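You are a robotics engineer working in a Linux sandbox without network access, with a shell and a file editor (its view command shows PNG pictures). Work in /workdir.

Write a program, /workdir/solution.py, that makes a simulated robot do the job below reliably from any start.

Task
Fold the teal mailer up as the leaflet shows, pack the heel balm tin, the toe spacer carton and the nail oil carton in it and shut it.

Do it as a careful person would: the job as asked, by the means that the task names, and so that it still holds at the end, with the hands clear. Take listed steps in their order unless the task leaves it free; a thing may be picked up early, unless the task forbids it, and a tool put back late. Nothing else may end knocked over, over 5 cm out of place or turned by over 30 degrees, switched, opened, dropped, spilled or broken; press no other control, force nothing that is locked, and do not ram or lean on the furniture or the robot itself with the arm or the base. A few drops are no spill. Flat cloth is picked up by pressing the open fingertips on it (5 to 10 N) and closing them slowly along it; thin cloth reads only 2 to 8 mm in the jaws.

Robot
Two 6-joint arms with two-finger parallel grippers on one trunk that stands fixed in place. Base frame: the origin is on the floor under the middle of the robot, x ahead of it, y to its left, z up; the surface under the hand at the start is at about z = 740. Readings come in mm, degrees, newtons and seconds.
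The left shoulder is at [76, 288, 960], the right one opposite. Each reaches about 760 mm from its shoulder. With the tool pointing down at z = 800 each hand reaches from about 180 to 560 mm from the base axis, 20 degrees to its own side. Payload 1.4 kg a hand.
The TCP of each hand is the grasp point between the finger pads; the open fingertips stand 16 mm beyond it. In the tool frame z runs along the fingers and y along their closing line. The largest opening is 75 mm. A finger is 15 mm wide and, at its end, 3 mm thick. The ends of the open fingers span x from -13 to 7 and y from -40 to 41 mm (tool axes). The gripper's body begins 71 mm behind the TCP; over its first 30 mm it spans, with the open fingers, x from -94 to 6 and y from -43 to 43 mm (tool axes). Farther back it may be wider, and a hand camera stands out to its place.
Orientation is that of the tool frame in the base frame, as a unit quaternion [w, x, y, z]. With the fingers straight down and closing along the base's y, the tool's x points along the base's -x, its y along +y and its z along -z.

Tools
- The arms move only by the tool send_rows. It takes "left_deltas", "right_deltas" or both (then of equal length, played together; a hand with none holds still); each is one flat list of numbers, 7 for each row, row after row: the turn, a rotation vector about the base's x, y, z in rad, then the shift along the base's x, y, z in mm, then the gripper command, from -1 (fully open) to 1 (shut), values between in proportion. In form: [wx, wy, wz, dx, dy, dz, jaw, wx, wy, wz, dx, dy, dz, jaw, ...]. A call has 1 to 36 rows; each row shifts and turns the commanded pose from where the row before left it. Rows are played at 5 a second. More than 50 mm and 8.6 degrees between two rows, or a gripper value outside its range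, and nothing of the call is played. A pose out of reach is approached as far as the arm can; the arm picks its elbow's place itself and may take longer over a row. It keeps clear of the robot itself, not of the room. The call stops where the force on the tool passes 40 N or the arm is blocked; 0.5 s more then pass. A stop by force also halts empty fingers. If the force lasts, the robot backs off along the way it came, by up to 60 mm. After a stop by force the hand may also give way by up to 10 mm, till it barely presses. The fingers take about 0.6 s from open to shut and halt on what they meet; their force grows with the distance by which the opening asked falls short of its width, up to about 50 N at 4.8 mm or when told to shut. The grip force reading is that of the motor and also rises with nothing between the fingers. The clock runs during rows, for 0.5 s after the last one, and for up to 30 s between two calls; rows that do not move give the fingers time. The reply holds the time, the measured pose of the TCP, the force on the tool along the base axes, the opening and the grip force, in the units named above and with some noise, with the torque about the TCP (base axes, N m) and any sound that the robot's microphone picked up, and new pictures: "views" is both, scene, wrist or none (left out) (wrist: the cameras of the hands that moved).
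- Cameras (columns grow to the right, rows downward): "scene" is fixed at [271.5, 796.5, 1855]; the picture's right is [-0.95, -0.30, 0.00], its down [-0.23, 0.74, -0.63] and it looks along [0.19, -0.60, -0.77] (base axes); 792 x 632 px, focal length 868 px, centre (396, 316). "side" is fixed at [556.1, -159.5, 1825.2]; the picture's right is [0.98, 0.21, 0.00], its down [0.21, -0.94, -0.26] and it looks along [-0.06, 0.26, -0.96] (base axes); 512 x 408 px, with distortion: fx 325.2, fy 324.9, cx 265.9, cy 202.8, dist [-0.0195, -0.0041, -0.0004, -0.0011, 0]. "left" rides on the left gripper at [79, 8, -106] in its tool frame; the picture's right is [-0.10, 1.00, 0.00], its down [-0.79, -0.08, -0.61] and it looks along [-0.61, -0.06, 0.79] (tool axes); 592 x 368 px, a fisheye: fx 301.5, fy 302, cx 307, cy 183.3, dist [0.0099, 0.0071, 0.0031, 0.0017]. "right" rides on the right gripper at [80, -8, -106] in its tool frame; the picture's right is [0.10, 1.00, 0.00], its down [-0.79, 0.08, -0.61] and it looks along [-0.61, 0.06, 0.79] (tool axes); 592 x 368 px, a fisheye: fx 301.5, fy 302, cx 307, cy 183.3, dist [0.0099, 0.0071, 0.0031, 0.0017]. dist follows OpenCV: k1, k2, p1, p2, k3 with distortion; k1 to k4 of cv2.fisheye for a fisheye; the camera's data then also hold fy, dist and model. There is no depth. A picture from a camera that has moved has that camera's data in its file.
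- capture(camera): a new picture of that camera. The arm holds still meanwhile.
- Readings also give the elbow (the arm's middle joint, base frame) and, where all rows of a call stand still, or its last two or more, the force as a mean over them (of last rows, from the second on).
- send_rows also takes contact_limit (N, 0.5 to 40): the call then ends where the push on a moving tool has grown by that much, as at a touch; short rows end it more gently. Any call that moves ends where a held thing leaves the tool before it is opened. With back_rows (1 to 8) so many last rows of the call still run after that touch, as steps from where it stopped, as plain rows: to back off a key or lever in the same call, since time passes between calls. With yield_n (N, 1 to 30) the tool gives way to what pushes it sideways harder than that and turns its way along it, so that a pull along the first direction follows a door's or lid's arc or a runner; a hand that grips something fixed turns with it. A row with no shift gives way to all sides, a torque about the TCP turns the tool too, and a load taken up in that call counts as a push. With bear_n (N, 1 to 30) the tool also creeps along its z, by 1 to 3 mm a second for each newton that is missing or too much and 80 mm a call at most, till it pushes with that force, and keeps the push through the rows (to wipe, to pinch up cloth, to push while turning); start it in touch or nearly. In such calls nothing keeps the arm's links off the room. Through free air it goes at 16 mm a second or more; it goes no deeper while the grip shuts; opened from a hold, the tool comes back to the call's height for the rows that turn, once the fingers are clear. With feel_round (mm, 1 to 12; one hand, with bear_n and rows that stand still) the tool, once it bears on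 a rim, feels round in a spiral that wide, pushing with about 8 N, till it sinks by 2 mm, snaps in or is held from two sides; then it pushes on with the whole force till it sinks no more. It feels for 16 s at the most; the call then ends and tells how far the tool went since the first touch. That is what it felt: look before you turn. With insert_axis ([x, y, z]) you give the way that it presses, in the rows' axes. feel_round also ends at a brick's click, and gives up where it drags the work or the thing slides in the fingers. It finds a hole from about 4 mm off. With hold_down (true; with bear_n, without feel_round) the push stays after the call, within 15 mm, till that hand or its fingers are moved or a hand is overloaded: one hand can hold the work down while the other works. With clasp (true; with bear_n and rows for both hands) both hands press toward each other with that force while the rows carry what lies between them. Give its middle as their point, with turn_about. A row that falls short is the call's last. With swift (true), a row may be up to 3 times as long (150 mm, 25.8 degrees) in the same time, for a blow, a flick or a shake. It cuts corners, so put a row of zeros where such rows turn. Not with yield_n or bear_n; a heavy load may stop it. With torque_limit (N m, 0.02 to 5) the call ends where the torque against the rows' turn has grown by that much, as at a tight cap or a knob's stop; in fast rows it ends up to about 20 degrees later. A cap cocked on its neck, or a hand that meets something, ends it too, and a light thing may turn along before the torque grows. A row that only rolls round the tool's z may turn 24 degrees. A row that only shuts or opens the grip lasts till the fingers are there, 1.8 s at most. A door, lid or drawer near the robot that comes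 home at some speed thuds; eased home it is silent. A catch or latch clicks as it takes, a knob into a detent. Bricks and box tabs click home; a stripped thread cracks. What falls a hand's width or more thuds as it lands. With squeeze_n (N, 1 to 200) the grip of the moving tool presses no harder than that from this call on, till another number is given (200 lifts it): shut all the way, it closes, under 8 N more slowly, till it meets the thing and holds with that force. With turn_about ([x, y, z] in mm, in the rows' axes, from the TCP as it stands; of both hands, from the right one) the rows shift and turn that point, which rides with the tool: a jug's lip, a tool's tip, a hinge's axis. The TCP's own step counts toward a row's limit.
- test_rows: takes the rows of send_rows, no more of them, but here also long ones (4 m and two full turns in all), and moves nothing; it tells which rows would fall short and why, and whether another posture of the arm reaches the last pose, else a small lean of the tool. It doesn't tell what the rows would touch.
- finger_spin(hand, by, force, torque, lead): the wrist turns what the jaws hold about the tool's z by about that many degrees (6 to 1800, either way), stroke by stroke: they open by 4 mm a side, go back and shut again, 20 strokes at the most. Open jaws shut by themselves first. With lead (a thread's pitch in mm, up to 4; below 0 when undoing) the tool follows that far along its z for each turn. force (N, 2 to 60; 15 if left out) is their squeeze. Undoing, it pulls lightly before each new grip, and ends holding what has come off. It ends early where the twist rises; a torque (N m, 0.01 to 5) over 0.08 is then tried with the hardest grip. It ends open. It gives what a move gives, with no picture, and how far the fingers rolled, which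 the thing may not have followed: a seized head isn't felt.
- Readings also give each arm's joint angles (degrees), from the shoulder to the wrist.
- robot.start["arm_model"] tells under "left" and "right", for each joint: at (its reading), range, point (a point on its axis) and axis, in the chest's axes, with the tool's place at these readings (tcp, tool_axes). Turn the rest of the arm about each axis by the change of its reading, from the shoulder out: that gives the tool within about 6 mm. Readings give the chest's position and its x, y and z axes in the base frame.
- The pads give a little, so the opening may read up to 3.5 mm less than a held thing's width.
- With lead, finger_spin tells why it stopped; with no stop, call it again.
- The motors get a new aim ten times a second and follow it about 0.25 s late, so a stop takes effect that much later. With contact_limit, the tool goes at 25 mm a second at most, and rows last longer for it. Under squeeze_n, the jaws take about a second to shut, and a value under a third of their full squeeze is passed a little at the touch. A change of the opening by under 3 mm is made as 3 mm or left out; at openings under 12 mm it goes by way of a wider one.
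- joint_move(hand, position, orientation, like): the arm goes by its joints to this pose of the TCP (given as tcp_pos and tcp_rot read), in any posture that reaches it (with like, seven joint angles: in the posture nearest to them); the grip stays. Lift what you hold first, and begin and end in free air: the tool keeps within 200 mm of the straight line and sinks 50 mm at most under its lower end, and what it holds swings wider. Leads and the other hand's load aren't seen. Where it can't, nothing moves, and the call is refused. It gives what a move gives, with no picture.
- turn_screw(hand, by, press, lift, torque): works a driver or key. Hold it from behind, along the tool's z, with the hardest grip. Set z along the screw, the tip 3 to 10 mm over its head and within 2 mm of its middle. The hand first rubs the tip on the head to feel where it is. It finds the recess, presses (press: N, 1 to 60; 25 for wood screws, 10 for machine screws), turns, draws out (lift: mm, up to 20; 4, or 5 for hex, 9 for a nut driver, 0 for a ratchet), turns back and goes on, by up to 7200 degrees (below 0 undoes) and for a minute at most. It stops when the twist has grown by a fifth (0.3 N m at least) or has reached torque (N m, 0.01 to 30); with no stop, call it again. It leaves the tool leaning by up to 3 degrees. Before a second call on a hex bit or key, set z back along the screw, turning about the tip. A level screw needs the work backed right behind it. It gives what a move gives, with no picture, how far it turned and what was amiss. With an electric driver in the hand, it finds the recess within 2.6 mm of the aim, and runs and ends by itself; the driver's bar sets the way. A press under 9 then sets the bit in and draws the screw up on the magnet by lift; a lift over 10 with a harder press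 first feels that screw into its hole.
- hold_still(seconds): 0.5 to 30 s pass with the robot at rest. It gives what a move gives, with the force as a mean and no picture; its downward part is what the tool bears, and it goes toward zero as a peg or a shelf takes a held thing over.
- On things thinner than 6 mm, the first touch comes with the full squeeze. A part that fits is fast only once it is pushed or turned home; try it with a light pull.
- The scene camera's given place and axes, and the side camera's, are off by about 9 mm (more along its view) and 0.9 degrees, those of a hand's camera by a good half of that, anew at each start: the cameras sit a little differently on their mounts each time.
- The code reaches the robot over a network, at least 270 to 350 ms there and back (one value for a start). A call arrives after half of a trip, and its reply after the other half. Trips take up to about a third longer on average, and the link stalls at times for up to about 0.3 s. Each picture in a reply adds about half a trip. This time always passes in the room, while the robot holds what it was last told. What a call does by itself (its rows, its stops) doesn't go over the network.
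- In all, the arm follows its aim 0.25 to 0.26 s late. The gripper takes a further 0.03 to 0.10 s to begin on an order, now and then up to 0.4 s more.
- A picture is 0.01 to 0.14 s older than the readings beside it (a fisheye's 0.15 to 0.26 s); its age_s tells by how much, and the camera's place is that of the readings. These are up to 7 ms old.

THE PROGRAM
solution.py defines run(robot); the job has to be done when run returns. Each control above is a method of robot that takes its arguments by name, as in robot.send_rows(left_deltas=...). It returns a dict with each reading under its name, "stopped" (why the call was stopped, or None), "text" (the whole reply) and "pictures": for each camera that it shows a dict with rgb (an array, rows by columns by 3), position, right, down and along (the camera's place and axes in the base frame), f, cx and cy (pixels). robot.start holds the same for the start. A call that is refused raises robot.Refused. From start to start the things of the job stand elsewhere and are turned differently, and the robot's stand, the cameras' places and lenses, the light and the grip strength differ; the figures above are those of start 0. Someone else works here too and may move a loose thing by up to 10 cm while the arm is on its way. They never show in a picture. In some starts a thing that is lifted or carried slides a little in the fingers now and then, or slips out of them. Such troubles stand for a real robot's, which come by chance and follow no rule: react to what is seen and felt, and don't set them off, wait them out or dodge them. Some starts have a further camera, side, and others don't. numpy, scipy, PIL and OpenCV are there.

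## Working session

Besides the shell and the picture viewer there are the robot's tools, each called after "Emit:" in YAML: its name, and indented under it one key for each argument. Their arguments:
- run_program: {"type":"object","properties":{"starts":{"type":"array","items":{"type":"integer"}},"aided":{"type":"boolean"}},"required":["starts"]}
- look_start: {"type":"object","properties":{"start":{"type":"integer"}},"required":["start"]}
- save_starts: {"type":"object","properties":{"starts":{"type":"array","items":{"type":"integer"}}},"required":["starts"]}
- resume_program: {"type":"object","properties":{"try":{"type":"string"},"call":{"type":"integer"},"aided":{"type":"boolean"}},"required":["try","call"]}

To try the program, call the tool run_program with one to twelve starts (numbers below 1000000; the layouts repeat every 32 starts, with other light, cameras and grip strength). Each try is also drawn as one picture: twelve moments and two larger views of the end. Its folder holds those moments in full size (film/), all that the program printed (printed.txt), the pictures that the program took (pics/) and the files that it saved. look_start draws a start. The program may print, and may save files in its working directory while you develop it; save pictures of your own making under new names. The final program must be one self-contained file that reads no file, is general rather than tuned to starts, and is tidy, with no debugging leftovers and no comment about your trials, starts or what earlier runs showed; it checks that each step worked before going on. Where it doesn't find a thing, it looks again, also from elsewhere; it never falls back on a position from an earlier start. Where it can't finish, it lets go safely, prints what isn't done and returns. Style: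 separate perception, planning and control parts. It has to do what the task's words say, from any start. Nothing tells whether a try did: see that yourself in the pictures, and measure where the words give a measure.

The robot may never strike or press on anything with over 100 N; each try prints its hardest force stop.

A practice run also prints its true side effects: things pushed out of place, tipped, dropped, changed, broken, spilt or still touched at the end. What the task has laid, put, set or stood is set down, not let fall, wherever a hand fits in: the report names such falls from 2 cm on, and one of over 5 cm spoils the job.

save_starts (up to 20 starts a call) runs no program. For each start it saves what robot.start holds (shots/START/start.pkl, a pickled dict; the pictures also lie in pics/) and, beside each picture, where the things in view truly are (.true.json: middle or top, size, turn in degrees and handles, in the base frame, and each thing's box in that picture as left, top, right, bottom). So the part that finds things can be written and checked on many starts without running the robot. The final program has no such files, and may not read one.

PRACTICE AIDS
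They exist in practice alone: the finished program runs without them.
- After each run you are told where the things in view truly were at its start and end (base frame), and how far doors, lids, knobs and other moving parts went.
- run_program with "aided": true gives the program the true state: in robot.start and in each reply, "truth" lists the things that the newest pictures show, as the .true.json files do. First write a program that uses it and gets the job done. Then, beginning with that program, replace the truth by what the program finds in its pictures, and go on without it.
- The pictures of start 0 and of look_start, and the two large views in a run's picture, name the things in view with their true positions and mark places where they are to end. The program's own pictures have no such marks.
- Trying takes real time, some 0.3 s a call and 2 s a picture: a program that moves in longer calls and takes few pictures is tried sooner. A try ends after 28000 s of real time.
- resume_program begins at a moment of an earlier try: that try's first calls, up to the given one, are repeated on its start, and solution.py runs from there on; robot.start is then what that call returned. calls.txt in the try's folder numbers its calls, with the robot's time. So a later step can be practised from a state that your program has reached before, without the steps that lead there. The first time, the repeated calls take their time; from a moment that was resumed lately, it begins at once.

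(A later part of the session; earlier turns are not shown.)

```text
truly, parts that move: teal mailer right front ear turns from 90 (shut) to 0 (open) degrees: -0 at the start, -14.1 to 167.5 on the way, 89.5 at the end; teal mailer front wall turns from 90 (shut) to 0 (open) degrees: 0 at the start, 0 to 144.7 on the way, 89.2 at the end; teal mailer right outer wall turns from 90 (shut) to 0 (open) degrees: 0 at the start, 0 to 90.4 on the way, 89.6 at the end; teal mailer right wall top turns from 90 (shut) to 0 (open) degrees: 0 at the start, 0 to 97.3 on the way, 83.3 at the end; teal mailer right inner wall turns from 90 (shut) to 0 (open) degrees: 0 at the start, 0 to 110 on the way, 96 at the end; teal mailer left front ear turns from 90 (shut) to 0 (open) degrees: -0 at the start, -14.1 to 169.1 on the way, 89.5 at the end; teal mailer right back ear turns from 90 (shut) to 0 (open) degrees: 0 at the start, -65.6 to 152.2 on the way, 89.6 at the end; teal mailer back wall turns from 90 (shut) to 0 (open) degrees: -0 at the start, -0.1 to 160.1 on the way, 91.2 at the end
The mailer is packed and shut.

start 219: the program ran to its end; ended at 934 s after 411 calls; force stops 0; side effects: none; picture: runs/090_start219/film.png
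truly, at the start (base frame, mm): teal mailer middle [397.0, 178.0, 741.0], turned -101.0 degrees; heel balm tin middle [495.0, -274.0, 756.0], turned 58.0 degrees; teal mailer inside top [401.0, 177.0, 743.0], turned -101.0 degrees; toe spacer carton middle [422.0, -238.0, 756.0], turned 63.0 degrees; nail oil carton middle [355.0, -204.0, 757.0], turned 68.0 degrees; order board middle [425.0, -239.0, 744.0], turned 63.0 degrees; teal mailer front wall middle [306.0, 195.0, 741.0], turned to 0.0 degrees (shut 90.0, open 0.0); teal mailer right front ear middle [283.0, 70.0, 741.0], turned to -0.0 degrees (shut 90.0, open 0.0); teal mailer right outer wall middle [372.0, 45.0, 741.0], turned to 0.0 degrees (shut 90.0, open 0.0); teal mailer right inner wall middle [359.0, -23.0, 741.0], turned to 0.0 degrees (shut 90.0, open 0.0); teal mailer right wall top middle [365.0, 11.0, 741.0], turned to 0.0 degrees (shut 90.0, open 0.0); teal mailer left front ear middle [331.0, 320.0, 741.0], turned to -0.0 degrees (shut 90.0, open 0.0); teal mailer back wall middle [489.0, 160.0, 741.0], turned to -0.0 degrees (shut 90.0, open 0.0); teal mailer right back ear middle [463.0, 35.0, 741.0], turned to 0.0 degrees (shut 90.0, open 0.0); teal mailer left outer wall middle [423.0, 310.0, 741.0], turned to 0.0 degrees (shut 90.0, open 0.0); teal mailer left wall top middle [430.0, 344.0, 741.0], turned to 0.0 degrees (shut 90.0, open 0.0)
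truly, at the end (base frame, mm): teal mailer middle [387.0, 81.0, 741.0], turned -85.0 degrees; heel balm tin middle [386.0, 137.0, 752.0], turned 22.0 degrees; toe spacer carton middle [390.0, 20.0, 751.0], turned -173.0 degrees; nail oil carton middle [395.0, 70.0, 752.0], turned 8.0 degrees; teal mailer left wall top middle [378.0, 181.0, 805.0], turned to 88.4 degrees (shut 90.0, open 0.0); teal mailer left outer wall middle [377.0, 184.0, 773.0], turned to 89.6 degrees (shut 90.0, open 0.0); teal mailer left front ear middle [343.0, 178.0, 772.0], turned to 89.5 degrees (shut 90.0, open 0.0); teal mailer left lid wing middle [379.0, 173.0, 779.0], turned to 89.3 degrees (shut 90.0, open 0.0); teal mailer left inner wall middle [378.0, 177.0, 774.0], turned to 91.0 degrees (shut 90.0, open 0.0); order board middle [425.0, -239.0, 744.0], turned 63.0 degrees; teal mailer left back ear middle [411.0, 184.0, 771.0], turned to 89.6 degrees (shut 90.0, open 0.0); teal mailer lid middle [388.0, 81.0, 802.0], turned to 91.1 degrees (shut 90.0, open 0.0); teal mailer front wall middle [326.0, 75.0, 773.0], turned to 89.2 degrees (shut 90.0, open 0.0); teal mailer tuck flap middle [329.0, 76.0, 772.0], turned to 88.5 degrees (shut 90.0, open 0.0); teal mailer back wall middle [448.0, 87.0, 773.0], turned to 91.1 degrees (shut 90.0, open 0.0); teal mailer right wall top middle [397.0, -18.0, 805.0], turned to 80.8 degrees (shut 90.0, open 0.0)
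truly, parts that move: teal mailer front wall turns from 90 (shut) to 0 (open) degrees: 0 at the start, 0 to 144.5 on the way, 89.2 at the end; teal mailer right front ear turns from 90 (shut) to 0 (open) degrees: -0 at the start, -13.6 to 168.9 on the way, 89.5 at the end; teal mailer right outer wall turns from 90 (shut) to 0 (open) degrees: 0 at the start, 0 to 90.4 on the way, 89.6 at the end; teal mailer right inner wall turns from 90 (shut) to 0 (open) degrees: 0 at the start, 0 to 111.3 on the way, 98.5 at the end; teal mailer right wall top turns from 90 (shut) to 0 (open) degrees: 0 at the start, 0 to 93.1 on the way, 80.8 at the end; teal mailer left front ear turns from 90 (shut) to 0 (open) degrees: -0 at the start, -13.6 to 170.8 on the way, 89.5 at the end; teal mailer back wall turns from 90 (shut) to 0 (open) degrees: -0 at the start, -0.1 to 156 on the way, 91.1 at the end; teal mailer right back ear turns from 90 (shut) to 0 (open) degrees: 0 at the start, -52.7 to 156 on the way, 89.6 at the end
The mailer is packed and shut.

start 220: the program ran to its end; ended at 867 s after 373 calls; force stops 0; side effects: none; picture: runs/090_start220/film.png
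truly, at the start (base frame, mm): teal mailer middle [421.0, 283.0, 741.0], turned -92.0 degrees; heel balm tin middle [287.0, -172.0, 756.0], turned -80.0 degrees; teal mailer inside top [425.0, 282.0, 743.0], turned -92.0 degrees; toe spacer carton middle [365.0, -150.0, 756.0], turned -74.0 degrees; nail oil carton middle [437.0, -130.0, 757.0], turned -69.0 degrees; order board middle [362.0, -151.0, 744.0], turned -74.0 degrees; teal mailer right front ear middle [324.0, 159.0, 741.0], turned to -0.0 degrees (shut 90.0, open 0.0); teal mailer right outer wall middle [415.0, 148.0, 741.0], turned to 0.0 degrees (shut 90.0, open 0.0); teal mailer front wall middle [328.0, 286.0, 741.0], turned to 0.0 degrees (shut 90.0, open 0.0); teal mailer right wall top middle [414.0, 113.0, 741.0], turned to 0.0 degrees (shut 90.0, open 0.0); teal mailer right inner wall middle [412.0, 79.0, 741.0], turned to 0.0 degrees (shut 90.0, open 0.0); teal mailer right back ear middle [507.0, 151.0, 741.0], turned to 0.0 degrees (shut 90.0, open 0.0); teal mailer back wall middle [514.0, 279.0, 741.0], turned to -0.0 degrees (shut 90.0, open 0.0); teal mailer left front ear middle [334.0, 414.0, 741.0], turned to -0.0 degrees (shut 90.0, open 0.0); teal mailer left outer wall middle [426.0, 417.0, 741.0], turned to 0.0 degrees (shut 90.0, open 0.0); teal mailer right lid wing middle [601.0, 160.0, 741.0], turned to 0.0 degrees (shut 90.0, open 0.0)
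truly, at the end (base frame, mm): teal mailer middle [393.0, 89.0, 741.0], turned -82.0 degrees; heel balm tin middle [379.0, 139.0, 751.0], turned -144.0 degrees; toe spacer carton middle [402.0, 31.0, 751.0], turned 10.0 degrees; nail oil carton middle [403.0, 81.0, 752.0], turned -171.0 degrees; teal mailer left wall top middle [379.0, 188.0, 805.0], turned to 86.5 degrees (shut 90.0, open 0.0); teal mailer left outer wall middle [378.0, 191.0, 773.0], turned to 89.6 degrees (shut 90.0, open 0.0); teal mailer left front ear middle [345.0, 183.0, 772.0], turned to 89.5 degrees (shut 90.0, open 0.0); teal mailer left lid wing middle [380.0, 180.0, 779.0], turned to 89.4 degrees (shut 90.0, open 0.0); teal mailer left inner wall middle [379.0, 184.0, 774.0], turned to 92.9 degrees (shut 90.0, open 0.0); teal mailer left back ear middle [412.0, 193.0, 771.0], turned to 89.6 degrees (shut 90.0, open 0.0); order board middle [362.0, -151.0, 744.0], turned -74.0 degrees; teal mailer lid middle [394.0, 89.0, 802.0], turned to 91.2 degrees (shut 90.0, open 0.0); teal mailer front wall middle [332.0, 80.0, 773.0], turned to 89.3 degrees (shut 90.0, open 0.0); teal mailer tuck flap middle [335.0, 80.0, 772.0], turned to 88.4 degrees (shut 90.0, open 0.0); teal mailer back wall middle [454.0, 98.0, 773.0], turned to 91.0 degrees (shut 90.0, open 0.0); teal mailer right wall top middle [408.0, -10.0, 805.0], turned to 82.4 degrees (shut 90.0, open 0.0)
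truly, parts that move: teal mailer right front ear turns from 90 (shut) to 0 (open) degrees: -0 at the start, -13.5 to 172 on the way, 89.5 at the end; teal mailer right outer wall turns from 90 (shut) to 0 (open) degrees: 0 at the start, 0 to 90.4 on the way, 89.6 at the end; teal mailer front wall turns from 90 (shut) to 0 (open) degrees: 0 at the start, 0 to 144.4 on the way, 89.3 at the end; teal mailer right wall top turns from 90 (shut) to 0 (open) degrees: 0 at the start, 0 to 94 on the way, 82.4 at the end; teal mailer right inner wall turns from 90 (shut) to 0 (open) degrees: 0 at the start, 0 to 111.9 on the way, 96.9 at the end; teal mailer right back ear turns from 90 (shut) to 0 (open) degrees: 0 at the start, -57.3 to 159.5 on the way, 89.5 at the end; teal mailer back wall turns from 90 (shut) to 0 (open) degrees: -0 at the start, -0.1 to 157.3 on the way, 91 at the end; teal mailer left front ear turns from 90 (shut) to 0 (open) degrees: -0 at the start, -13.5 to 165.2 on the way, 89.5 at the end
The mailer is packed and shut.

start 221: the program ran to its end; ended at 856 s after 386 calls; force stops 0; side effects: none; picture: runs/090_start221/film.png
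truly, at the start (base frame, mm): teal mailer middle [374.0, 233.0, 741.0], turned -76.0 degrees; heel balm tin middle [445.0, -213.0, 756.0], turned 63.0 degrees; teal mailer inside top [378.0, 234.0, 743.0], turned -76.0 degrees; toe spacer carton middle [369.0, -183.0, 756.0], turned 68.0 degrees; nail oil carton middle [300.0, -155.0, 757.0], turned 73.0 degrees; teal mailer right front ear middle [315.0, 87.0, 741.0], turned to -0.0 degrees (shut 90.0, open 0.0); teal mailer front wall middle [284.0, 211.0, 741.0], turned to 0.0 degrees (shut 90.0, open 0.0); teal mailer right outer wall middle [406.0, 102.0, 741.0], turned to 0.0 degrees (shut 90.0, open 0.0); teal mailer right wall top middle [415.0, 68.0, 741.0], turned to 0.0 degrees (shut 90.0, open 0.0); teal mailer right inner wall middle [423.0, 35.0, 741.0], turned to 0.0 degrees (shut 90.0, open 0.0); teal mailer right back ear middle [493.0, 131.0, 741.0], turned to 0.0 degrees (shut 90.0, open 0.0); teal mailer back wall middle [464.0, 255.0, 741.0], turned to -0.0 degrees (shut 90.0, open 0.0); teal mailer left front ear middle [254.0, 335.0, 741.0], turned to -0.0 degrees (shut 90.0, open 0.0); teal mailer left outer wall middle [342.0, 364.0, 741.0], turned to 0.0 degrees (shut 90.0, open 0.0); teal mailer left wall top middle [333.0, 398.0, 741.0], turned to 0.0 degrees (shut 90.0, open 0.0); teal mailer right lid wing middle [582.0, 165.0, 741.0], turned to 0.0 degrees (shut 90.0, open 0.0)
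truly, at the end (base frame, mm): teal mailer middle [371.0, 89.0, 741.0], turned -84.0 degrees; heel balm tin middle [371.0, 142.0, 752.0], turned 39.0 degrees; toe spacer carton middle [384.0, 34.0, 751.0], turned 6.0 degrees; nail oil carton middle [380.0, 83.0, 752.0], turned 7.0 degrees; teal mailer left wall top middle [361.0, 188.0, 805.0], turned to 85.3 degrees (shut 90.0, open 0.0); teal mailer left outer wall middle [361.0, 192.0, 773.0], turned to 89.6 degrees (shut 90.0, open 0.0); teal mailer left front ear middle [327.0, 185.0, 772.0], turned to 89.5 degrees (shut 90.0, open 0.0); teal mailer left lid wing middle [363.0, 180.0, 779.0], turned to 90.4 degrees (shut 90.0, open 0.0); teal mailer left inner wall middle [362.0, 184.0, 774.0], turned to 94.0 degrees (shut 90.0, open 0.0); teal mailer left back ear middle [395.0, 191.0, 771.0], turned to 89.6 degrees (shut 90.0, open 0.0); order board middle [372.0, -184.0, 744.0], turned 68.0 degrees; teal mailer lid middle [372.0, 89.0, 802.0], turned to 91.2 degrees (shut 90.0, open 0.0); teal mailer front wall middle [309.0, 83.0, 773.0], turned to 89.3 degrees (shut 90.0, open 0.0); teal mailer tuck flap middle [313.0, 83.0, 772.0], turned to 88.3 degrees (shut 90.0, open 0.0); teal mailer back wall middle [432.0, 94.0, 773.0], turned to 91.0 degrees (shut 90.0, open 0.0); teal mailer right wall top middle [381.0, -11.0, 805.0], turned to 84.4 degrees (shut 90.0, open 0.0)
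truly, parts that move: teal mailer right front ear turns from 90 (shut) to 0 (open) degrees: -0 at the start, -13.6 to 171.9 on the way, 89.5 at the end; teal mailer front wall turns from 90 (shut) to 0 (open) degrees: 0 at the start, 0 to 144.5 on the way, 89.3 at the end; teal mailer right outer wall turns from 90 (shut) to 0 (open) degrees: 0 at the start, 0 to 90.4 on the way, 89.6 at the end; teal mailer right wall top turns from 90 (shut) to 0 (open) degrees: 0 at the start, 0 to 92.1 on the way, 84.4 at the end; teal mailer right inner wall turns from 90 (shut) to 0 (open) degrees: 0 at the start, 0 to 111.1 on the way, 94.9 at the end; teal mailer right back ear turns from 90 (shut) to 0 (open) degrees: 0 at the start, -69.9 to 151.2 on the way, 89.5 at the end; teal mailer back wall turns from 90 (shut) to 0 (open) degrees: -0 at the start, -0 to 161.1 on the way, 91 at the end; teal mailer left front ear turns from 90 (shut) to 0 (open) degrees: -0 at the start, -13.6 to 171.2 on the way, 89.5 at the end
The mailer is packed and shut.

start 222: the program ran to its end; ended at 1470 s after 669 calls; force stops 0; side effects: none; picture: runs/090_start222/film.png
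truly, at the start (base frame, mm): teal mailer middle [438.0, 176.0, 741.0], turned -108.0 degrees; heel balm tin middle [495.0, -271.0, 756.0], turned 81.0 degrees; teal mailer inside top [442.0, 175.0, 743.0], turned -108.0 degrees; toe spacer carton middle [415.0, -266.0, 756.0], turned 87.0 degrees; nail oil carton middle [340.0, -261.0, 757.0], turned 92.0 degrees; teal mailer right front ear middle [312.0, 82.0, 741.0], turned to -0.0 degrees (shut 90.0, open 0.0); order board middle [418.0, -266.0, 744.0], turned 86.0 degrees; teal mailer right wall top middle [387.0, 14.0, 741.0], turned to 0.0 degrees (shut 90.0, open 0.0); teal mailer right outer wall middle [397.0, 48.0, 741.0], turned to 0.0 degrees (shut 90.0, open 0.0); teal mailer right inner wall middle [376.0, -18.0, 741.0], turned to 0.0 degrees (shut 90.0, open 0.0); teal mailer front wall middle [349.0, 204.0, 741.0], turned to 0.0 degrees (shut 90.0, open 0.0); teal mailer right back ear middle [487.0, 27.0, 741.0], turned to 0.0 degrees (shut 90.0, open 0.0); teal mailer back wall middle [527.0, 148.0, 741.0], turned to -0.0 degrees (shut 90.0, open 0.0); teal mailer left front ear middle [389.0, 325.0, 741.0], turned to -0.0 degrees (shut 90.0, open 0.0); teal mailer right lid wing middle [580.0, 10.0, 741.0], turned to 0.0 degrees (shut 90.0, open 0.0); teal mailer left outer wall middle [478.0, 305.0, 741.0], turned to 0.0 degrees (shut 90.0, open 0.0)
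truly, at the end (base frame, mm): teal mailer middle [334.0, 36.0, 741.0], turned -60.0 degrees; heel balm tin middle [330.0, 113.0, 751.0], turned 92.0 degrees; teal mailer inside top [338.0, 38.0, 743.0], turned -60.0 degrees; toe spacer carton middle [381.0, -1.0, 751.0], turned -150.0 degrees; nail oil carton middle [349.0, 44.0, 752.0], turned 34.0 degrees; teal mailer left lid wing middle [316.0, 132.0, 864.0], turned to 88.8 degrees (shut 90.0, open 0.0); order board middle [418.0, -266.0, 744.0], turned 86.0 degrees; teal mailer left wall top middle [284.0, 123.0, 805.0], turned to 85.9 degrees (shut 90.0, open 0.0); teal mailer tuck flap middle [355.0, 48.0, 931.0], turned to 71.4 degrees (shut 90.0, open 0.0); teal mailer left back ear middle [313.0, 140.0, 771.0], turned to 89.6 degrees (shut 90.0, open 0.0); teal mailer lid middle [383.0, 64.0, 864.0], turned to 3.3 degrees (shut 90.0, open 0.0); teal mailer left outer wall middle [282.0, 126.0, 773.0], turned to 89.6 degrees (shut 90.0, open 0.0); teal mailer left inner wall middle [286.0, 120.0, 774.0], turned to 93.4 degrees (shut 90.0, open 0.0); teal mailer right lid wing middle [413.0, -33.0, 864.0], turned to 71.7 degrees (shut 90.0, open 0.0); teal mailer left front ear middle [254.0, 106.0, 772.0], turned to 89.5 degrees (shut 90.0, open 0.0); teal mailer right wall top middle [384.0, -51.0, 805.0], turned to 86.6 degrees (shut 90.0, open 0.0)
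truly, parts that move: teal mailer right front ear turns from 90 (shut) to 0 (open) degrees: -0 at the start, -12.3 to 167.6 on the way, 89.5 at the end; teal mailer right wall top turns from 90 (shut) to 0 (open) degrees: 0 at the start, 0 to 98.1 on the way, 86.6 at the end; teal mailer right outer wall turns from 90 (shut) to 0 (open) degrees: 0 at the start, 0 to 90.4 on the way, 89.6 at the end; teal mailer right inner wall turns from 90 (shut) to 0 (open) degrees: 0 at the start, 0 to 110.6 on the way, 92.7 at the end; teal mailer front wall turns from 90 (shut) to 0 (open) degrees: 0 at the start, 0 to 143.7 on the way, 89.2 at the end; teal mailer right back ear turns from 90 (shut) to 0 (open) degrees: 0 at the start, -69.1 to 156.3 on the way, 89.6 at the end; teal mailer back wall turns from 90 (shut) to 0 (open) degrees: -0 at the start, -0 to 160.7 on the way, 91 at the end; teal mailer left front ear turns from 90 (shut) to 0 (open) degrees: -0 at the start, -12.3 to 165.4 on the way, 89.5 at the end
Not done: shut the lid

start 223: the program ran to its end; ended at 1014 s after 447 calls; force stops 0; side effects: none; picture: runs/090_start223/film.png
truly, at the start (base frame, mm): teal mailer middle [404.0, 186.0, 741.0], turned -119.0 degrees; heel balm tin middle [450.0, -305.0, 756.0], turned 15.0 degrees; teal mailer inside top [408.0, 184.0, 743.0], turned -119.0 degrees; toe spacer carton middle [421.0, -229.0, 756.0], turned 21.0 degrees; nail oil carton middle [395.0, -159.0, 757.0], turned 26.0 degrees; teal mailer right outer wall middle [339.0, 68.0, 741.0], turned to 0.0 degrees (shut 90.0, open 0.0); teal mailer right wall top middle [322.0, 37.0, 741.0], turned to 0.0 degrees (shut 90.0, open 0.0); teal mailer right front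 ear middle [262.0, 119.0, 741.0], turned to -0.0 degrees (shut 90.0, open 0.0); teal mailer right inner wall middle [306.0, 7.0, 741.0], turned to 0.0 degrees (shut 90.0, open 0.0); teal mailer right back ear middle [423.0, 30.0, 741.0], turned to 0.0 degrees (shut 90.0, open 0.0); teal mailer front wall middle [323.0, 231.0, 741.0], turned to 0.0 degrees (shut 90.0, open 0.0); teal mailer back wall middle [486.0, 141.0, 741.0], turned to -0.0 degrees (shut 90.0, open 0.0); order board middle [422.0, -232.0, 744.0], turned 21.0 degrees; teal mailer right lid wing middle [511.0, -4.0, 741.0], turned to 0.0 degrees (shut 90.0, open 0.0); teal mailer lid middle [566.0, 97.0, 741.0], turned to 0.0 degrees (shut 90.0, open 0.0); teal mailer left front ear middle [385.0, 342.0, 741.0], turned to -0.0 degrees (shut 90.0, open 0.0)
truly, at the end (base frame, mm): teal mailer middle [404.0, 66.0, 741.0], turned -71.0 degrees; heel balm tin middle [389.0, 122.0, 752.0], turned 5.0 degrees; teal mailer inside top [408.0, 67.0, 743.0], turned -71.0 degrees; toe spacer carton middle [423.0, 14.0, 751.0], turned 16.0 degrees; nail oil carton middle [411.0, 66.0, 752.0], turned 18.0 degrees; teal mailer left wall top middle [372.0, 161.0, 805.0], turned to 89.9 degrees (shut 90.0, open 0.0); order board middle [422.0, -232.0, 744.0], turned 21.0 degrees; teal mailer left outer wall middle [371.0, 164.0, 773.0], turned to 89.6 degrees (shut 90.0, open 0.0); teal mailer left lid wing middle [375.0, 153.0, 779.0], turned to 90.7 degrees (shut 90.0, open 0.0); teal mailer left back ear middle [403.0, 172.0, 771.0], turned to 89.6 degrees (shut 90.0, open 0.0); teal mailer left inner wall middle [373.0, 157.0, 774.0], turned to 89.4 degrees (shut 90.0, open 0.0); teal mailer left front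 ear middle [339.0, 150.0, 772.0], turned to 89.5 degrees (shut 90.0, open 0.0); teal mailer lid middle [404.0, 66.0, 802.0], turned to 91.1 degrees (shut 90.0, open 0.0); teal mailer right wall top middle [436.0, -29.0, 805.0], turned to 85.7 degrees (shut 90.0, open 0.0); teal mailer back wall middle [461.0, 85.0, 773.0], turned to 91.1 degrees (shut 90.0, open 0.0); teal mailer front wall middle [345.0, 46.0, 773.0], turned to 89.3 degrees (shut 90.0, open 0.0)
truly, parts that move: teal mailer right outer wall turns from 90 (shut) to 0 (open) degrees: 0 at the start, 0 to 90.4 on the way, 89.6 at the end; teal mailer right wall top turns from 90 (shut) to 0 (open) degrees: 0 at the start, 0 to 94 on the way, 85.7 at the end; teal mailer right front ear turns from 90 (shut) to 0 (open) degrees: -0 at the start, -14.1 to 169 on the way, 89.5 at the end; teal mailer right inner wall turns from 90 (shut) to 0 (open) degrees: 0 at the start, 0 to 111.7 on the way, 93.6 at the end; teal mailer right back ear turns from 90 (shut) to 0 (open) degrees: 0 at the start, -62.6 to 162.6 on the way, 89.5 at the end; teal mailer front wall turns from 90 (shut) to 0 (open) degrees: 0 at the start, 0 to 144.9 on the way, 89.3 at the end; teal mailer back wall turns from 90 (shut) to 0 (open) degrees: -0 at the start, -0 to 159.1 on the way, 91.1 at the end; teal mailer right lid wing turns from 90 (shut) to 0 (open) degrees: 0 at the start, 0 to 172 on the way, 90.6 at the end
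The mailer is packed and shut.

start 224: the program ran to its end; ended at 880 s after 396 calls; force stops 0; side effects: none; picture: runs/090_start224/film.png
truly, at the start (base frame, mm): teal mailer middle [357.0, 34.0, 741.0], turned -76.0 degrees; heel balm tin middle [579.0, -226.0, 756.0], turned 132.0 degrees; teal mailer inside top [360.0, 35.0, 743.0], turned -76.0 degrees; toe spacer carton middle [524.0, -285.0, 756.0], turned 137.0 degrees; nail oil carton middle [473.0, -340.0, 757.0], turned 142.0 degrees; teal mailer front wall middle [266.0, 12.0, 741.0], turned to 0.0 degrees (shut 90.0, open 0.0); teal mailer left front ear middle [237.0, 136.0, 741.0], turned to -0.0 degrees (shut 90.0, open 0.0); teal mailer left outer wall middle [325.0, 165.0, 741.0], turned to 0.0 degrees (shut 90.0, open 0.0); teal mailer right front ear middle [298.0, -111.0, 741.0], turned to -0.0 degrees (shut 90.0, open 0.0); teal mailer left wall top middle [316.0, 199.0, 741.0], turned to 0.0 degrees (shut 90.0, open 0.0); teal mailer back wall middle [447.0, 56.0, 741.0], turned to -0.0 degrees (shut 90.0, open 0.0); teal mailer right outer wall middle [389.0, -97.0, 741.0], turned to 0.0 degrees (shut 90.0, open 0.0); teal mailer right inner wall middle [405.0, -164.0, 741.0], turned to 0.0 degrees (shut 90.0, open 0.0); teal mailer left inner wall middle [308.0, 232.0, 741.0], turned to 0.0 degrees (shut 90.0, open 0.0); teal mailer left back ear middle [415.0, 180.0, 741.0], turned to 0.0 degrees (shut 90.0, open 0.0); teal mailer right wall top middle [397.0, -131.0, 741.0], turned to 0.0 degrees (shut 90.0, open 0.0)
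truly, at the end (base frame, mm): teal mailer middle [377.0, 87.0, 741.0], turned -86.0 degrees; heel balm tin middle [374.0, 140.0, 752.0], turned 178.0 degrees; teal mailer inside top [381.0, 87.0, 743.0], turned -86.0 degrees; toe spacer carton middle [390.0, 32.0, 751.0], turned -176.0 degrees; nail oil carton middle [387.0, 81.0, 752.0], turned -174.0 degrees; teal mailer left wall top middle [369.0, 187.0, 805.0], turned to 88.2 degrees (shut 90.0, open 0.0); teal mailer left outer wall middle [369.0, 190.0, 773.0], turned to 89.6 degrees (shut 90.0, open 0.0); teal mailer left front ear middle [335.0, 184.0, 772.0], turned to 89.5 degrees (shut 90.0, open 0.0); teal mailer left lid wing middle [370.0, 179.0, 779.0], turned to 89.7 degrees (shut 90.0, open 0.0); teal mailer left inner wall middle [370.0, 183.0, 774.0], turned to 91.1 degrees (shut 90.0, open 0.0); teal mailer left back ear middle [403.0, 189.0, 771.0], turned to 89.6 degrees (shut 90.0, open 0.0); order board middle [526.0, -283.0, 744.0], turned 137.0 degrees; teal mailer lid middle [377.0, 87.0, 802.0], turned to 91.1 degrees (shut 90.0, open 0.0); teal mailer front wall middle [315.0, 82.0, 773.0], turned to 89.3 degrees (shut 90.0, open 0.0); teal mailer tuck flap middle [318.0, 83.0, 772.0], turned to 88.5 degrees (shut 90.0, open 0.0); teal mailer back wall middle [437.0, 91.0, 773.0], turned to 91.1 degrees (shut 90.0, open 0.0)
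truly, parts that move: teal mailer front wall turns from 90 (shut) to 0 (open) degrees: 0 at the start, 0 to 144.1 on the way, 89.3 at the end; teal mailer left front ear turns from 90 (shut) to 0 (open) degrees: -0 at the start, -13 to 166.3 on the way, 89.5 at the end; teal mailer left outer wall turns from 90 (shut) to 0 (open) degrees: 0 at the start, 0 to 90.2 on the way, 89.6 at the end; teal mailer right front ear turns from 90 (shut) to 0 (open) degrees: -0 at the start, -12.9 to 170 on the way, 89.5 at the end; teal mailer left wall top turns from 90 (shut) to 0 (open) degrees: 0 at the start, 0 to 98.2 on the way, 88.2 at the end; teal mailer back wall turns from 90 (shut) to 0 (open) degrees: -0 at the start, -0.1 to 160.5 on the way, 91.1 at the end; teal mailer right outer wall turns from 90 (shut) to 0 (open) degrees: 0 at the start, 0 to 90.4 on the way, 89.6 at the end; teal mailer right inner wall turns from 90 (shut) to 0 (open) degrees: 0 at the start, 0 to 111.2 on the way, 90 at the end
The mailer is packed and shut.

start 225: the program ran to its end; ended at 891 s after 378 calls; force stops 0; side effects: none; picture: runs/090_start225/film.png
truly, at the start (base frame, mm): teal mailer middle [471.0, 233.0, 741.0], turned -78.0 degrees; heel balm tin middle [454.0, -249.0, 756.0], turned 8.0 degrees; teal mailer inside top [475.0, 234.0, 743.0], turned -78.0 degrees; toe spacer carton middle [435.0, -170.0, 756.0], turned 14.0 degrees; nail oil carton middle [418.0, -97.0, 757.0], turned 19.0 degrees; teal mailer front wall middle [381.0, 213.0, 741.0], turned to 0.0 degrees (shut 90.0, open 0.0); teal mailer right front ear middle [409.0, 89.0, 741.0], turned to -0.0 degrees (shut 90.0, open 0.0); teal mailer right outer wall middle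 [500.0, 101.0, 741.0], turned to 0.0 degrees (shut 90.0, open 0.0); order board middle [436.0, -173.0, 744.0], turned 14.0 degrees; teal mailer left front ear middle [355.0, 338.0, 741.0], turned to -0.0 degrees (shut 90.0, open 0.0); teal mailer right wall top middle [507.0, 67.0, 741.0], turned to 0.0 degrees (shut 90.0, open 0.0); teal mailer right inner wall middle [515.0, 34.0, 741.0], turned to 0.0 degrees (shut 90.0, open 0.0); teal mailer left outer wall middle [443.0, 365.0, 741.0], turned to 0.0 degrees (shut 90.0, open 0.0); teal mailer back wall middle [562.0, 253.0, 741.0], turned to -0.0 degrees (shut 90.0, open 0.0); teal mailer right back ear middle [588.0, 128.0, 741.0], turned to 0.0 degrees (shut 90.0, open 0.0); teal mailer left wall top middle [435.0, 399.0, 741.0], turned to 0.0 degrees (shut 90.0, open 0.0)
truly, at the end (base frame, mm): teal mailer middle [370.0, 87.0, 741.0], turned -83.0 degrees; heel balm tin middle [363.0, 139.0, 752.0], turned 138.0 degrees; teal mailer inside top [374.0, 87.0, 743.0], turned -83.0 degrees; toe spacer carton middle [384.0, 32.0, 751.0], turned 7.0 degrees; nail oil carton middle [377.0, 81.0, 752.0], turned 7.0 degrees; teal mailer left wall top middle [358.0, 187.0, 805.0], turned to 81.5 degrees (shut 90.0, open 0.0); teal mailer left lid wing middle [358.0, 178.0, 783.0], turned to 90.8 degrees (shut 90.0, open 0.0); teal mailer left outer wall middle [358.0, 190.0, 773.0], turned to 89.6 degrees (shut 90.0, open 0.0); teal mailer left front ear middle [324.0, 183.0, 772.0], turned to 89.5 degrees (shut 90.0, open 0.0); teal mailer left inner wall middle [359.0, 183.0, 774.0], turned to 97.8 degrees (shut 90.0, open 0.0); teal mailer left back ear middle [392.0, 190.0, 771.0], turned to 89.6 degrees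 (shut 90.0, open 0.0); order board middle [436.0, -173.0, 744.0], turned 14.0 degrees; teal mailer lid middle [370.0, 87.0, 806.0], turned to 87.5 degrees (shut 90.0, open 0.0); teal mailer tuck flap middle [311.0, 80.0, 780.0], turned to 92.1 degrees (shut 90.0, open 0.0); teal mailer front wall middle [308.0, 80.0, 773.0], turned to 89.3 degrees (shut 90.0, open 0.0); teal mailer back wall middle [430.0, 94.0, 773.0], turned to 91.0 degrees (shut 90.0, open 0.0)
truly, parts that move: teal mailer front wall turns from 90 (shut) to 0 (open) degrees: 0 at the start, 0 to 144.8 on the way, 89.3 at the end; teal mailer right front ear turns from 90 (shut) to 0 (open) degrees: -0 at the start, -14.2 to 170.7 on the way, 89.6 at the end; teal mailer right outer wall turns from 90 (shut) to 0 (open) degrees: 0 at the start, 0 to 90.3 on the way, 89.6 at the end; teal mailer left front ear turns from 90 (shut) to 0 (open) degrees: -0 at the start, -14.2 to 163.7 on the way, 89.5 at the end; teal mailer right wall top turns from 90 (shut) to 0 (open) degrees: 0 at the start, 0 to 81.4 on the way, 80 at the end; teal mailer right inner wall turns from 90 (shut) to 0 (open) degrees: 0 at the start, 0 to 111.7 on the way, 99.2 at the end; teal mailer left outer wall turns from 90 (shut) to 0 (open) degrees: 0 at the start, 0 to 90.3 on the way, 89.6 at the end; teal mailer back wall turns from 90 (shut) to 0 (open) degrees: -0 at the start, -0 to 160.8 on the way, 91 at the end
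The mailer is packed and shut.

start 226: the program ran to its end; ended at 944 s after 413 calls; force stops 0; side effects: none; picture: runs/090_start226/film.png
truly, at the start (base frame, mm): teal mailer middle [306.0, 136.0, 741.0], turned -75.0 degrees; heel balm tin middle [518.0, -147.0, 756.0], turned 95.0 degrees; teal mailer inside top [310.0, 137.0, 743.0], turned -75.0 degrees; toe spacer carton middle [438.0, -162.0, 756.0], turned 101.0 degrees; nail oil carton middle [364.0, -176.0, 757.0], turned 106.0 degrees; teal mailer right inner wall middle [361.0, -61.0, 741.0], turned to 0.0 degrees (shut 90.0, open 0.0); teal mailer front wall middle [217.0, 111.0, 741.0], turned to 0.0 degrees (shut 90.0, open 0.0); teal mailer right wall top middle [352.0, -28.0, 741.0], turned to 0.0 degrees (shut 90.0, open 0.0); teal mailer right front ear middle [252.0, -12.0, 741.0], turned to -0.0 degrees (shut 90.0, open 0.0); teal mailer right outer wall middle [342.0, 5.0, 741.0], turned to 0.0 degrees (shut 90.0, open 0.0); order board middle [441.0, -161.0, 744.0], turned 100.0 degrees; teal mailer back wall middle [396.0, 160.0, 741.0], turned to -0.0 degrees (shut 90.0, open 0.0); teal mailer left front ear middle [184.0, 234.0, 741.0], turned to -0.0 degrees (shut 90.0, open 0.0); teal mailer right back ear middle [429.0, 37.0, 741.0], turned to 0.0 degrees (shut 90.0, open 0.0); teal mailer left outer wall middle [271.0, 266.0, 741.0], turned to 0.0 degrees (shut 90.0, open 0.0); teal mailer left wall top middle [261.0, 299.0, 741.0], turned to 0.0 degrees (shut 90.0, open 0.0)
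truly, at the end (base frame, mm): teal mailer middle [382.0, 89.0, 741.0], turned -85.0 degrees; heel balm tin middle [383.0, 148.0, 752.0], turned 95.0 degrees; teal mailer inside top [386.0, 89.0, 743.0], turned -85.0 degrees; toe spacer carton middle [388.0, 34.0, 751.0], turned -173.0 degrees; teal mailer left wall top middle [373.0, 189.0, 805.0], turned to 88.9 degrees (shut 90.0, open 0.0); teal mailer left outer wall middle [373.0, 192.0, 773.0], turned to 89.6 degrees (shut 90.0, open 0.0); teal mailer left front ear middle [339.0, 185.0, 772.0], turned to 89.5 degrees (shut 90.0, open 0.0); teal mailer left lid wing middle [374.0, 181.0, 779.0], turned to 89.1 degrees (shut 90.0, open 0.0); teal mailer left inner wall middle [373.0, 185.0, 774.0], turned to 90.4 degrees (shut 90.0, open 0.0); teal mailer left back ear middle [406.0, 192.0, 771.0], turned to 89.6 degrees (shut 90.0, open 0.0); order board middle [441.0, -161.0, 744.0], turned 100.0 degrees; teal mailer lid middle [383.0, 89.0, 802.0], turned to 91.0 degrees (shut 90.0, open 0.0); teal mailer front wall middle [321.0, 83.0, 773.0], turned to 89.2 degrees (shut 90.0, open 0.0); teal mailer tuck flap middle [324.0, 83.0, 772.0], turned to 88.6 degrees (shut 90.0, open 0.0); teal mailer back wall middle [443.0, 95.0, 773.0], turned to 91.2 degrees (shut 90.0, open 0.0); teal mailer right wall top middle [392.0, -11.0, 805.0], turned to 89.2 degrees (shut 90.0, open 0.0)
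truly, parts that move: teal mailer right inner wall turns from 90 (shut) to 0 (open) degrees: 0 at the start, 0 to 105 on the way, 90.2 at the end; teal mailer front wall turns from 90 (shut) to 0 (open) degrees: 0 at the start, 0 to 144.5 on the way, 89.2 at the end; teal mailer right wall top turns from 90 (shut) to 0 (open) degrees: 0 at the start, 0 to 95.3 on the way, 89.2 at the end; teal mailer right front ear turns from 90 (shut) to 0 (open) degrees: -0 at the start, -13.7 to 165.7 on the way, 89.5 at the end; teal mailer right outer wall turns from 90 (shut) to 0 (open) degrees: 0 at the start, 0 to 90.4 on the way, 89.6 at the end; teal mailer back wall turns from 90 (shut) to 0 (open) degrees: -0 at the start, -0 to 160.3 on the way, 91.2 at the end; teal mailer left front ear turns from 90 (shut) to 0 (open) degrees: -0 at the start, -13.7 to 169.3 on the way, 89.5 at the end; teal mailer right back ear turns from 90 (shut) to 0 (open) degrees: 0 at the start, -66.7 to 150.1 on the way, 89.6 at the end
The mailer is packed and shut.

start 227: the program ran to its end; ended at 887 s after 405 calls; force stops 0; side effects: none; picture: runs/090_start227/film.png
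truly, at the start (base frame, mm): teal mailer middle [405.0, 256.0, 741.0], turned -127.0 degrees; heel balm tin middle [262.0, -85.0, 756.0], turned -100.0 degrees; teal mailer inside top [409.0, 253.0, 743.0], turned -127.0 degrees; toe spacer carton middle [342.0, -93.0, 756.0], turned -95.0 degrees; nail oil carton middle [417.0, -100.0, 757.0], turned -90.0 degrees; teal mailer right front ear middle [256.0, 208.0, 741.0], turned to -0.0 degrees (shut 90.0, open 0.0); teal mailer right outer wall middle [325.0, 147.0, 741.0], turned to 0.0 degrees (shut 90.0, open 0.0); teal mailer front wall middle [331.0, 311.0, 741.0], turned to 0.0 degrees (shut 90.0, open 0.0); teal mailer right wall top middle [304.0, 119.0, 741.0], turned to 0.0 degrees (shut 90.0, open 0.0); teal mailer right inner wall middle [284.0, 92.0, 741.0], turned to 0.0 degrees (shut 90.0, open 0.0); teal mailer right back ear middle [403.0, 99.0, 741.0], turned to 0.0 degrees (shut 90.0, open 0.0); teal mailer back wall middle [480.0, 200.0, 741.0], turned to -0.0 degrees (shut 90.0, open 0.0); teal mailer left front ear middle [408.0, 413.0, 741.0], turned to -0.0 degrees (shut 90.0, open 0.0); teal mailer left outer wall middle [486.0, 364.0, 741.0], turned to 0.0 degrees (shut 90.0, open 0.0); teal mailer right lid wing middle [485.0, 53.0, 741.0], turned to 0.0 degrees (shut 90.0, open 0.0); teal mailer lid middle [553.0, 146.0, 741.0], turned to 0.0 degrees (shut 90.0, open 0.0)
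truly, at the end (base frame, mm): teal mailer middle [387.0, 106.0, 741.0], turned -85.0 degrees; heel balm tin middle [373.0, 158.0, 751.0], turned 171.0 degrees; toe spacer carton middle [397.0, 48.0, 751.0], turned -169.0 degrees; nail oil carton middle [391.0, 98.0, 752.0], turned -170.0 degrees; teal mailer left wall top middle [377.0, 206.0, 805.0], turned to 88.0 degrees (shut 90.0, open 0.0); teal mailer left outer wall middle [377.0, 209.0, 773.0], turned to 89.6 degrees (shut 90.0, open 0.0); teal mailer left front ear middle [343.0, 203.0, 772.0], turned to 89.5 degrees (shut 90.0, open 0.0); teal mailer left lid wing middle [379.0, 198.0, 779.0], turned to 90.4 degrees (shut 90.0, open 0.0); teal mailer left inner wall middle [378.0, 202.0, 774.0], turned to 91.3 degrees (shut 90.0, open 0.0); teal mailer left back ear middle [411.0, 209.0, 771.0], turned to 89.6 degrees (shut 90.0, open 0.0); teal mailer lid middle [387.0, 106.0, 802.0], turned to 91.2 degrees (shut 90.0, open 0.0); teal mailer front wall middle [325.0, 100.0, 773.0], turned to 89.3 degrees (shut 90.0, open 0.0); teal mailer tuck flap middle [328.0, 101.0, 772.0], turned to 88.4 degrees (shut 90.0, open 0.0); teal mailer back wall middle [447.0, 112.0, 773.0], turned to 91.0 degrees (shut 90.0, open 0.0); order board middle [339.0, -92.0, 744.0], turned -95.0 degrees; teal mailer right wall top middle [396.0, 6.0, 805.0], turned to 88.8 degrees (shut 90.0, open 0.0)
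truly, parts that move: teal mailer right front ear turns from 90 (shut) to 0 (open) degrees: -0 at the start, -13.2 to 170.6 on the way, 89.5 at the end; teal mailer right outer wall turns from 90 (shut) to 0 (open) degrees: 0 at the start, 0 to 90.4 on the way, 89.6 at the end; teal mailer front wall turns from 90 (shut) to 0 (open) degrees: 0 at the start, 0 to 144.2 on the way, 89.3 at the end; teal mailer right wall top turns from 90 (shut) to 0 (open) degrees: 0 at the start, 0 to 95.9 on the way, 88.8 at the end; teal mailer right inner wall turns from 90 (shut) to 0 (open) degrees: 0 at the start, 0 to 110.6 on the way, 90.5 at the end; teal mailer right back ear turns from 90 (shut) to 0 (open) degrees: 0 at the start, -47.2 to 156.8 on the way, 89.5 at the end; teal mailer back wall turns from 90 (shut) to 0 (open) degrees: -0 at the start, -0 to 154.2 on the way, 91 at the end; teal mailer left front ear turns from 90 (shut) to 0 (open) degrees: -0 at the start, -13.2 to 162.7 on the way, 89.5 at the end
The mailer is packed and shut.
```

```bash
cd /workdir; sed -n 112,230p src/56_moves2.py; ls runs/090_start222/pics | grep png | awk -F_ '$1>315 && $1<500' | sed 's/.png//;s/_scene/s/;s/_left/l/;s/_right/r/' | tr '\n' ' '
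```

```text
    lift_off(m, 'right')


def clamping(m, name, spot, approach, camera, folds, **more):
    """The waypoint with a finger on each face of a panel, both pointing to an azimuth of the flat blank."""
    R, p = (part[INDEX[name]] for part in panel_frames(m.box.folded(folds).angles))
    y, z = camera * R[:, 2], R @ heading(approach)
    return Way(R @ vec(*spot, 0.) + p, np.c_[np.cross(y, z), y, z], TIP, folds=folds, **more)


def hold_tuck(m, side, camera, lean, along):
    """Clamps the upright tuck; gives the function for the waypoints that move it."""
    def holding(folds, **more):
        return clamping(m, 'tuck', (274., side * along), 180. + side * lean, side * camera, folds, **more)

    def as_it_stands():
        return Way(holding({}).at, holding({'lid': max(m.box['lid'] + m.box['tuck'], -3.), 'tuck': 0.}).R)

    hand, grip = FLANK[side], as_it_stands()
    m.reach(hand, Way(grip.at - 62 * grip.R[:, 2], grip.R, TIP, 50., touch={'tuck': ANYHOW, 'lid': ANYHOW}))
    m.look(hand)
    grip = as_it_stands()
    m.move(hand, Way(grip.at - 50 * grip.R[:, 2], grip.R), Way(grip.at, step=12.), Way(opening=4., rows=4),
           Way(shut=True), still=2, squeeze=HARDEST_GRIP)
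    m.check_grip(hand, .3, 9.)
    m.move(hand, holding({'lid': 0., 'tuck': 0.}, force=-6 * Z))
    return holding


@tunable(lean=(0, 50, 65), along=(25, 52, 68), **sweep_limits((1, 40, 200), (-53, 0, 252)))
def fold_wing(m, side, camera, lean, along, angle, **postures):
    """One hand holds the lid by its tuck, the other folds a wing so far over that it stays square."""
    hold_tuck(m, -side, camera, lean, along)
    spot = vec(196., side * 133.)
    sweep(m, side, FLANK[side] + ' wing', (spot, spot), 170., angle, postures, brace=.5)
    m.park(FLANK[side])
    open_and_leave(m, FLANK[-side])
    m.park(FLANK[-side])


@tunable(lean=(-20, 50, 60), along=(-30, -17, 50), lid=(-22, -22, -8))
def fold_tuck(m, side, camera, lean, along, lid, angle):
    """Turns the clamped tuck over while bearing down on the mailer through the lid."""
    hand, holding = FLANK[side], hold_tuck(m, side, camera, lean, along)
    m.move(hand, *(holding({'tuck': a, 'lid': lid * min(a / 30., 1.)}, force=-10 * Z)
                   for a in np.linspace(0., angle, 9)), still=2)
    rest = rest_after(angle)
    m.move(hand, *(holding({'tuck': a, 'lid': lid * (a - rest) / (angle - rest)}, force=-8 * Z)
                   for a in np.linspace(angle, rest, 5)[1:]))
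    open_and_leave(m, hand)


def crease_moment(angle, rest):
    """What it takes, in N mm, to hold the lid's or the tuck's crease at an angle."""
    return 25. + 3.9 * (angle - max(rest, rest_after(angle)))


@tunable(lean=(-15, 22, 35), along=(-45, 22, 45), first_tilt=(5, 40, 40), stop_u=(-10, 13, 25), stop_v=(0, 48, 50),
         stop_camera=(40, 159, 200))
def lead_tuck_in(m, side, camera, lean, along, first_tilt, stop_u, stop_v, stop_camera):
    """One finger leads the tuck into the mailer, which the other hand stops; the second follows on the lid."""
    hand, other = FLANK[side], FLANK[-side]
    fork, rest = Fork('front', camera, lean, 0.), m.box['tuck']

    def leading(lid, tuck, tilt, share=1., opening=46.):
        folds = {'lid': lid, 'tuck': tuck}
        box = m.box.folded(folds)
        spot, normal = box.on_panel('tuck', 276., along)
        arms = [spot - box.on_panel('lid', u, along)[0] for u in (124.7, 244.)]
        fx, fz = np.linalg.solve([(arm[2], -arm[0]) for arm in arms],
                                 [-1.9 * crease_moment(lid, 0.), -crease_moment(tuck, rest)])
        return Way(spot - CARD / 2 * normal, fork.axes(tilt), fork.outer(opening), opening, folds=folds,
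                   force=share * vec(fx, 0., fz), step=10.)

    def pressing(lid, tuck, tilt, opening, force):
        folds = {'lid': lid, 'tuck': tuck}
        spot, normal = m.box.folded(folds).on_panel('lid', 224., along)
        return Way(spot - CARD / 2 * normal, fork.axes(tilt), fork.inner(opening), opening, folds=folds,
                   force=force * normal, step=6.)

    first = leading(m.box['lid'], rest, first_tilt, 0.)
    m.reach(hand, Way(first.at + 35 * Z, first.R, first.point, first.opening, touch={'tuck': ANYHOW, 'lid': ANYHOW}))
    m.look(hand)
    lid, rest = m.box['lid'], m.box['tuck']
    m.move(hand, leading(lid, rest, first_tilt, 0.), leading(lid + .2 * (46. - lid), rest + 12., first_tilt),
           leading(lid + .55 * (46. - lid), rest + 20., (first_tilt + 40.) / 2), leading(46., rest + 26., 40.))
    R = posture(stop_u, -side * stop_v, -side * stop_camera)

    def stop():
        return m.box.on_panel('back', 110., along)[0] + CARD / 2 * X

    m.reach(other, Way(stop() + 25 * X + 30 * Z, R, tip_corner(R, -X), 0., touch={'back': FROM_OUTSIDE}))
    m.look(other)
    m.move(other, Way(stop() + 20 * X), Way(stop() + 2 * X, step=6.))
    m.move(hand, leading(53., 102., 50.), leading(57., 118., 56.), brace=1.)
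    m.move(hand, leading(64., 120., 57., opening=38.), leading(70., 114., 55., opening=34.), brace=1.)
    m.move(hand, pressing(74., 104., 35., 34., 3.), pressing(80., 98., 20., 45., 4.), brace=1.)
    m.move(other, Way(stop() + 25 * X + 30 * Z))
    m.move(hand, pressing(85., 94., 20., 45., 5.), still=1)
    lift_off(m, hand)


@tunable(v=(-45, 0, 45), lean_u=(-40, -10, 30), lean_v=(-40, 0, 40), camera=(60, 180, 300))
def press_lid(m, hand, v, lean_u, lean_v, camera):
    """Presses the lid down until it is level with the walls."""
    def pushing(lid, force):
        return fingertip_on(m, 'lid', 226., v, {'lid': lid, 'tuck': 180. - lid}, posture(lean_u, lean_v, camera),
                            force, step=6.)

    first = pushing(m.box['lid'], 0.)
    m.reach(hand, Way(first.at + 35 * Z, first.R, first.point, 0., touch={'lid': ANYHOW, 'tuck': ANYHOW}))
    m.look(hand)
    m.move(hand, pushing(m.box['lid'], 0.), pushing(90., 8.), still=2)
    m.push_home(hand, -Z, 24.)
    m.check_down(hand, 'the lid', 7.)
    lift_off(m, hand)
319s 320r 326s 327l 328r 329s 330l 331r 333r 340s 341r 347s 348l 349r 350s 351l 352r 354s 355r 359s 360l 367s 368l 369r 371s 372l 376s 377r 384s 385l 386r 388s 389r 397s 398l 399r 401s 402r 410s 411l 412r 415s 416r 424s 425l 426r 429s 430r 433s 434l 444s 445l 446r 448s 449r 452s 453l 463s 464l 465r 467s 468l 477s 478l 479r 482s 483r 486s 487l 498s 499l 
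```

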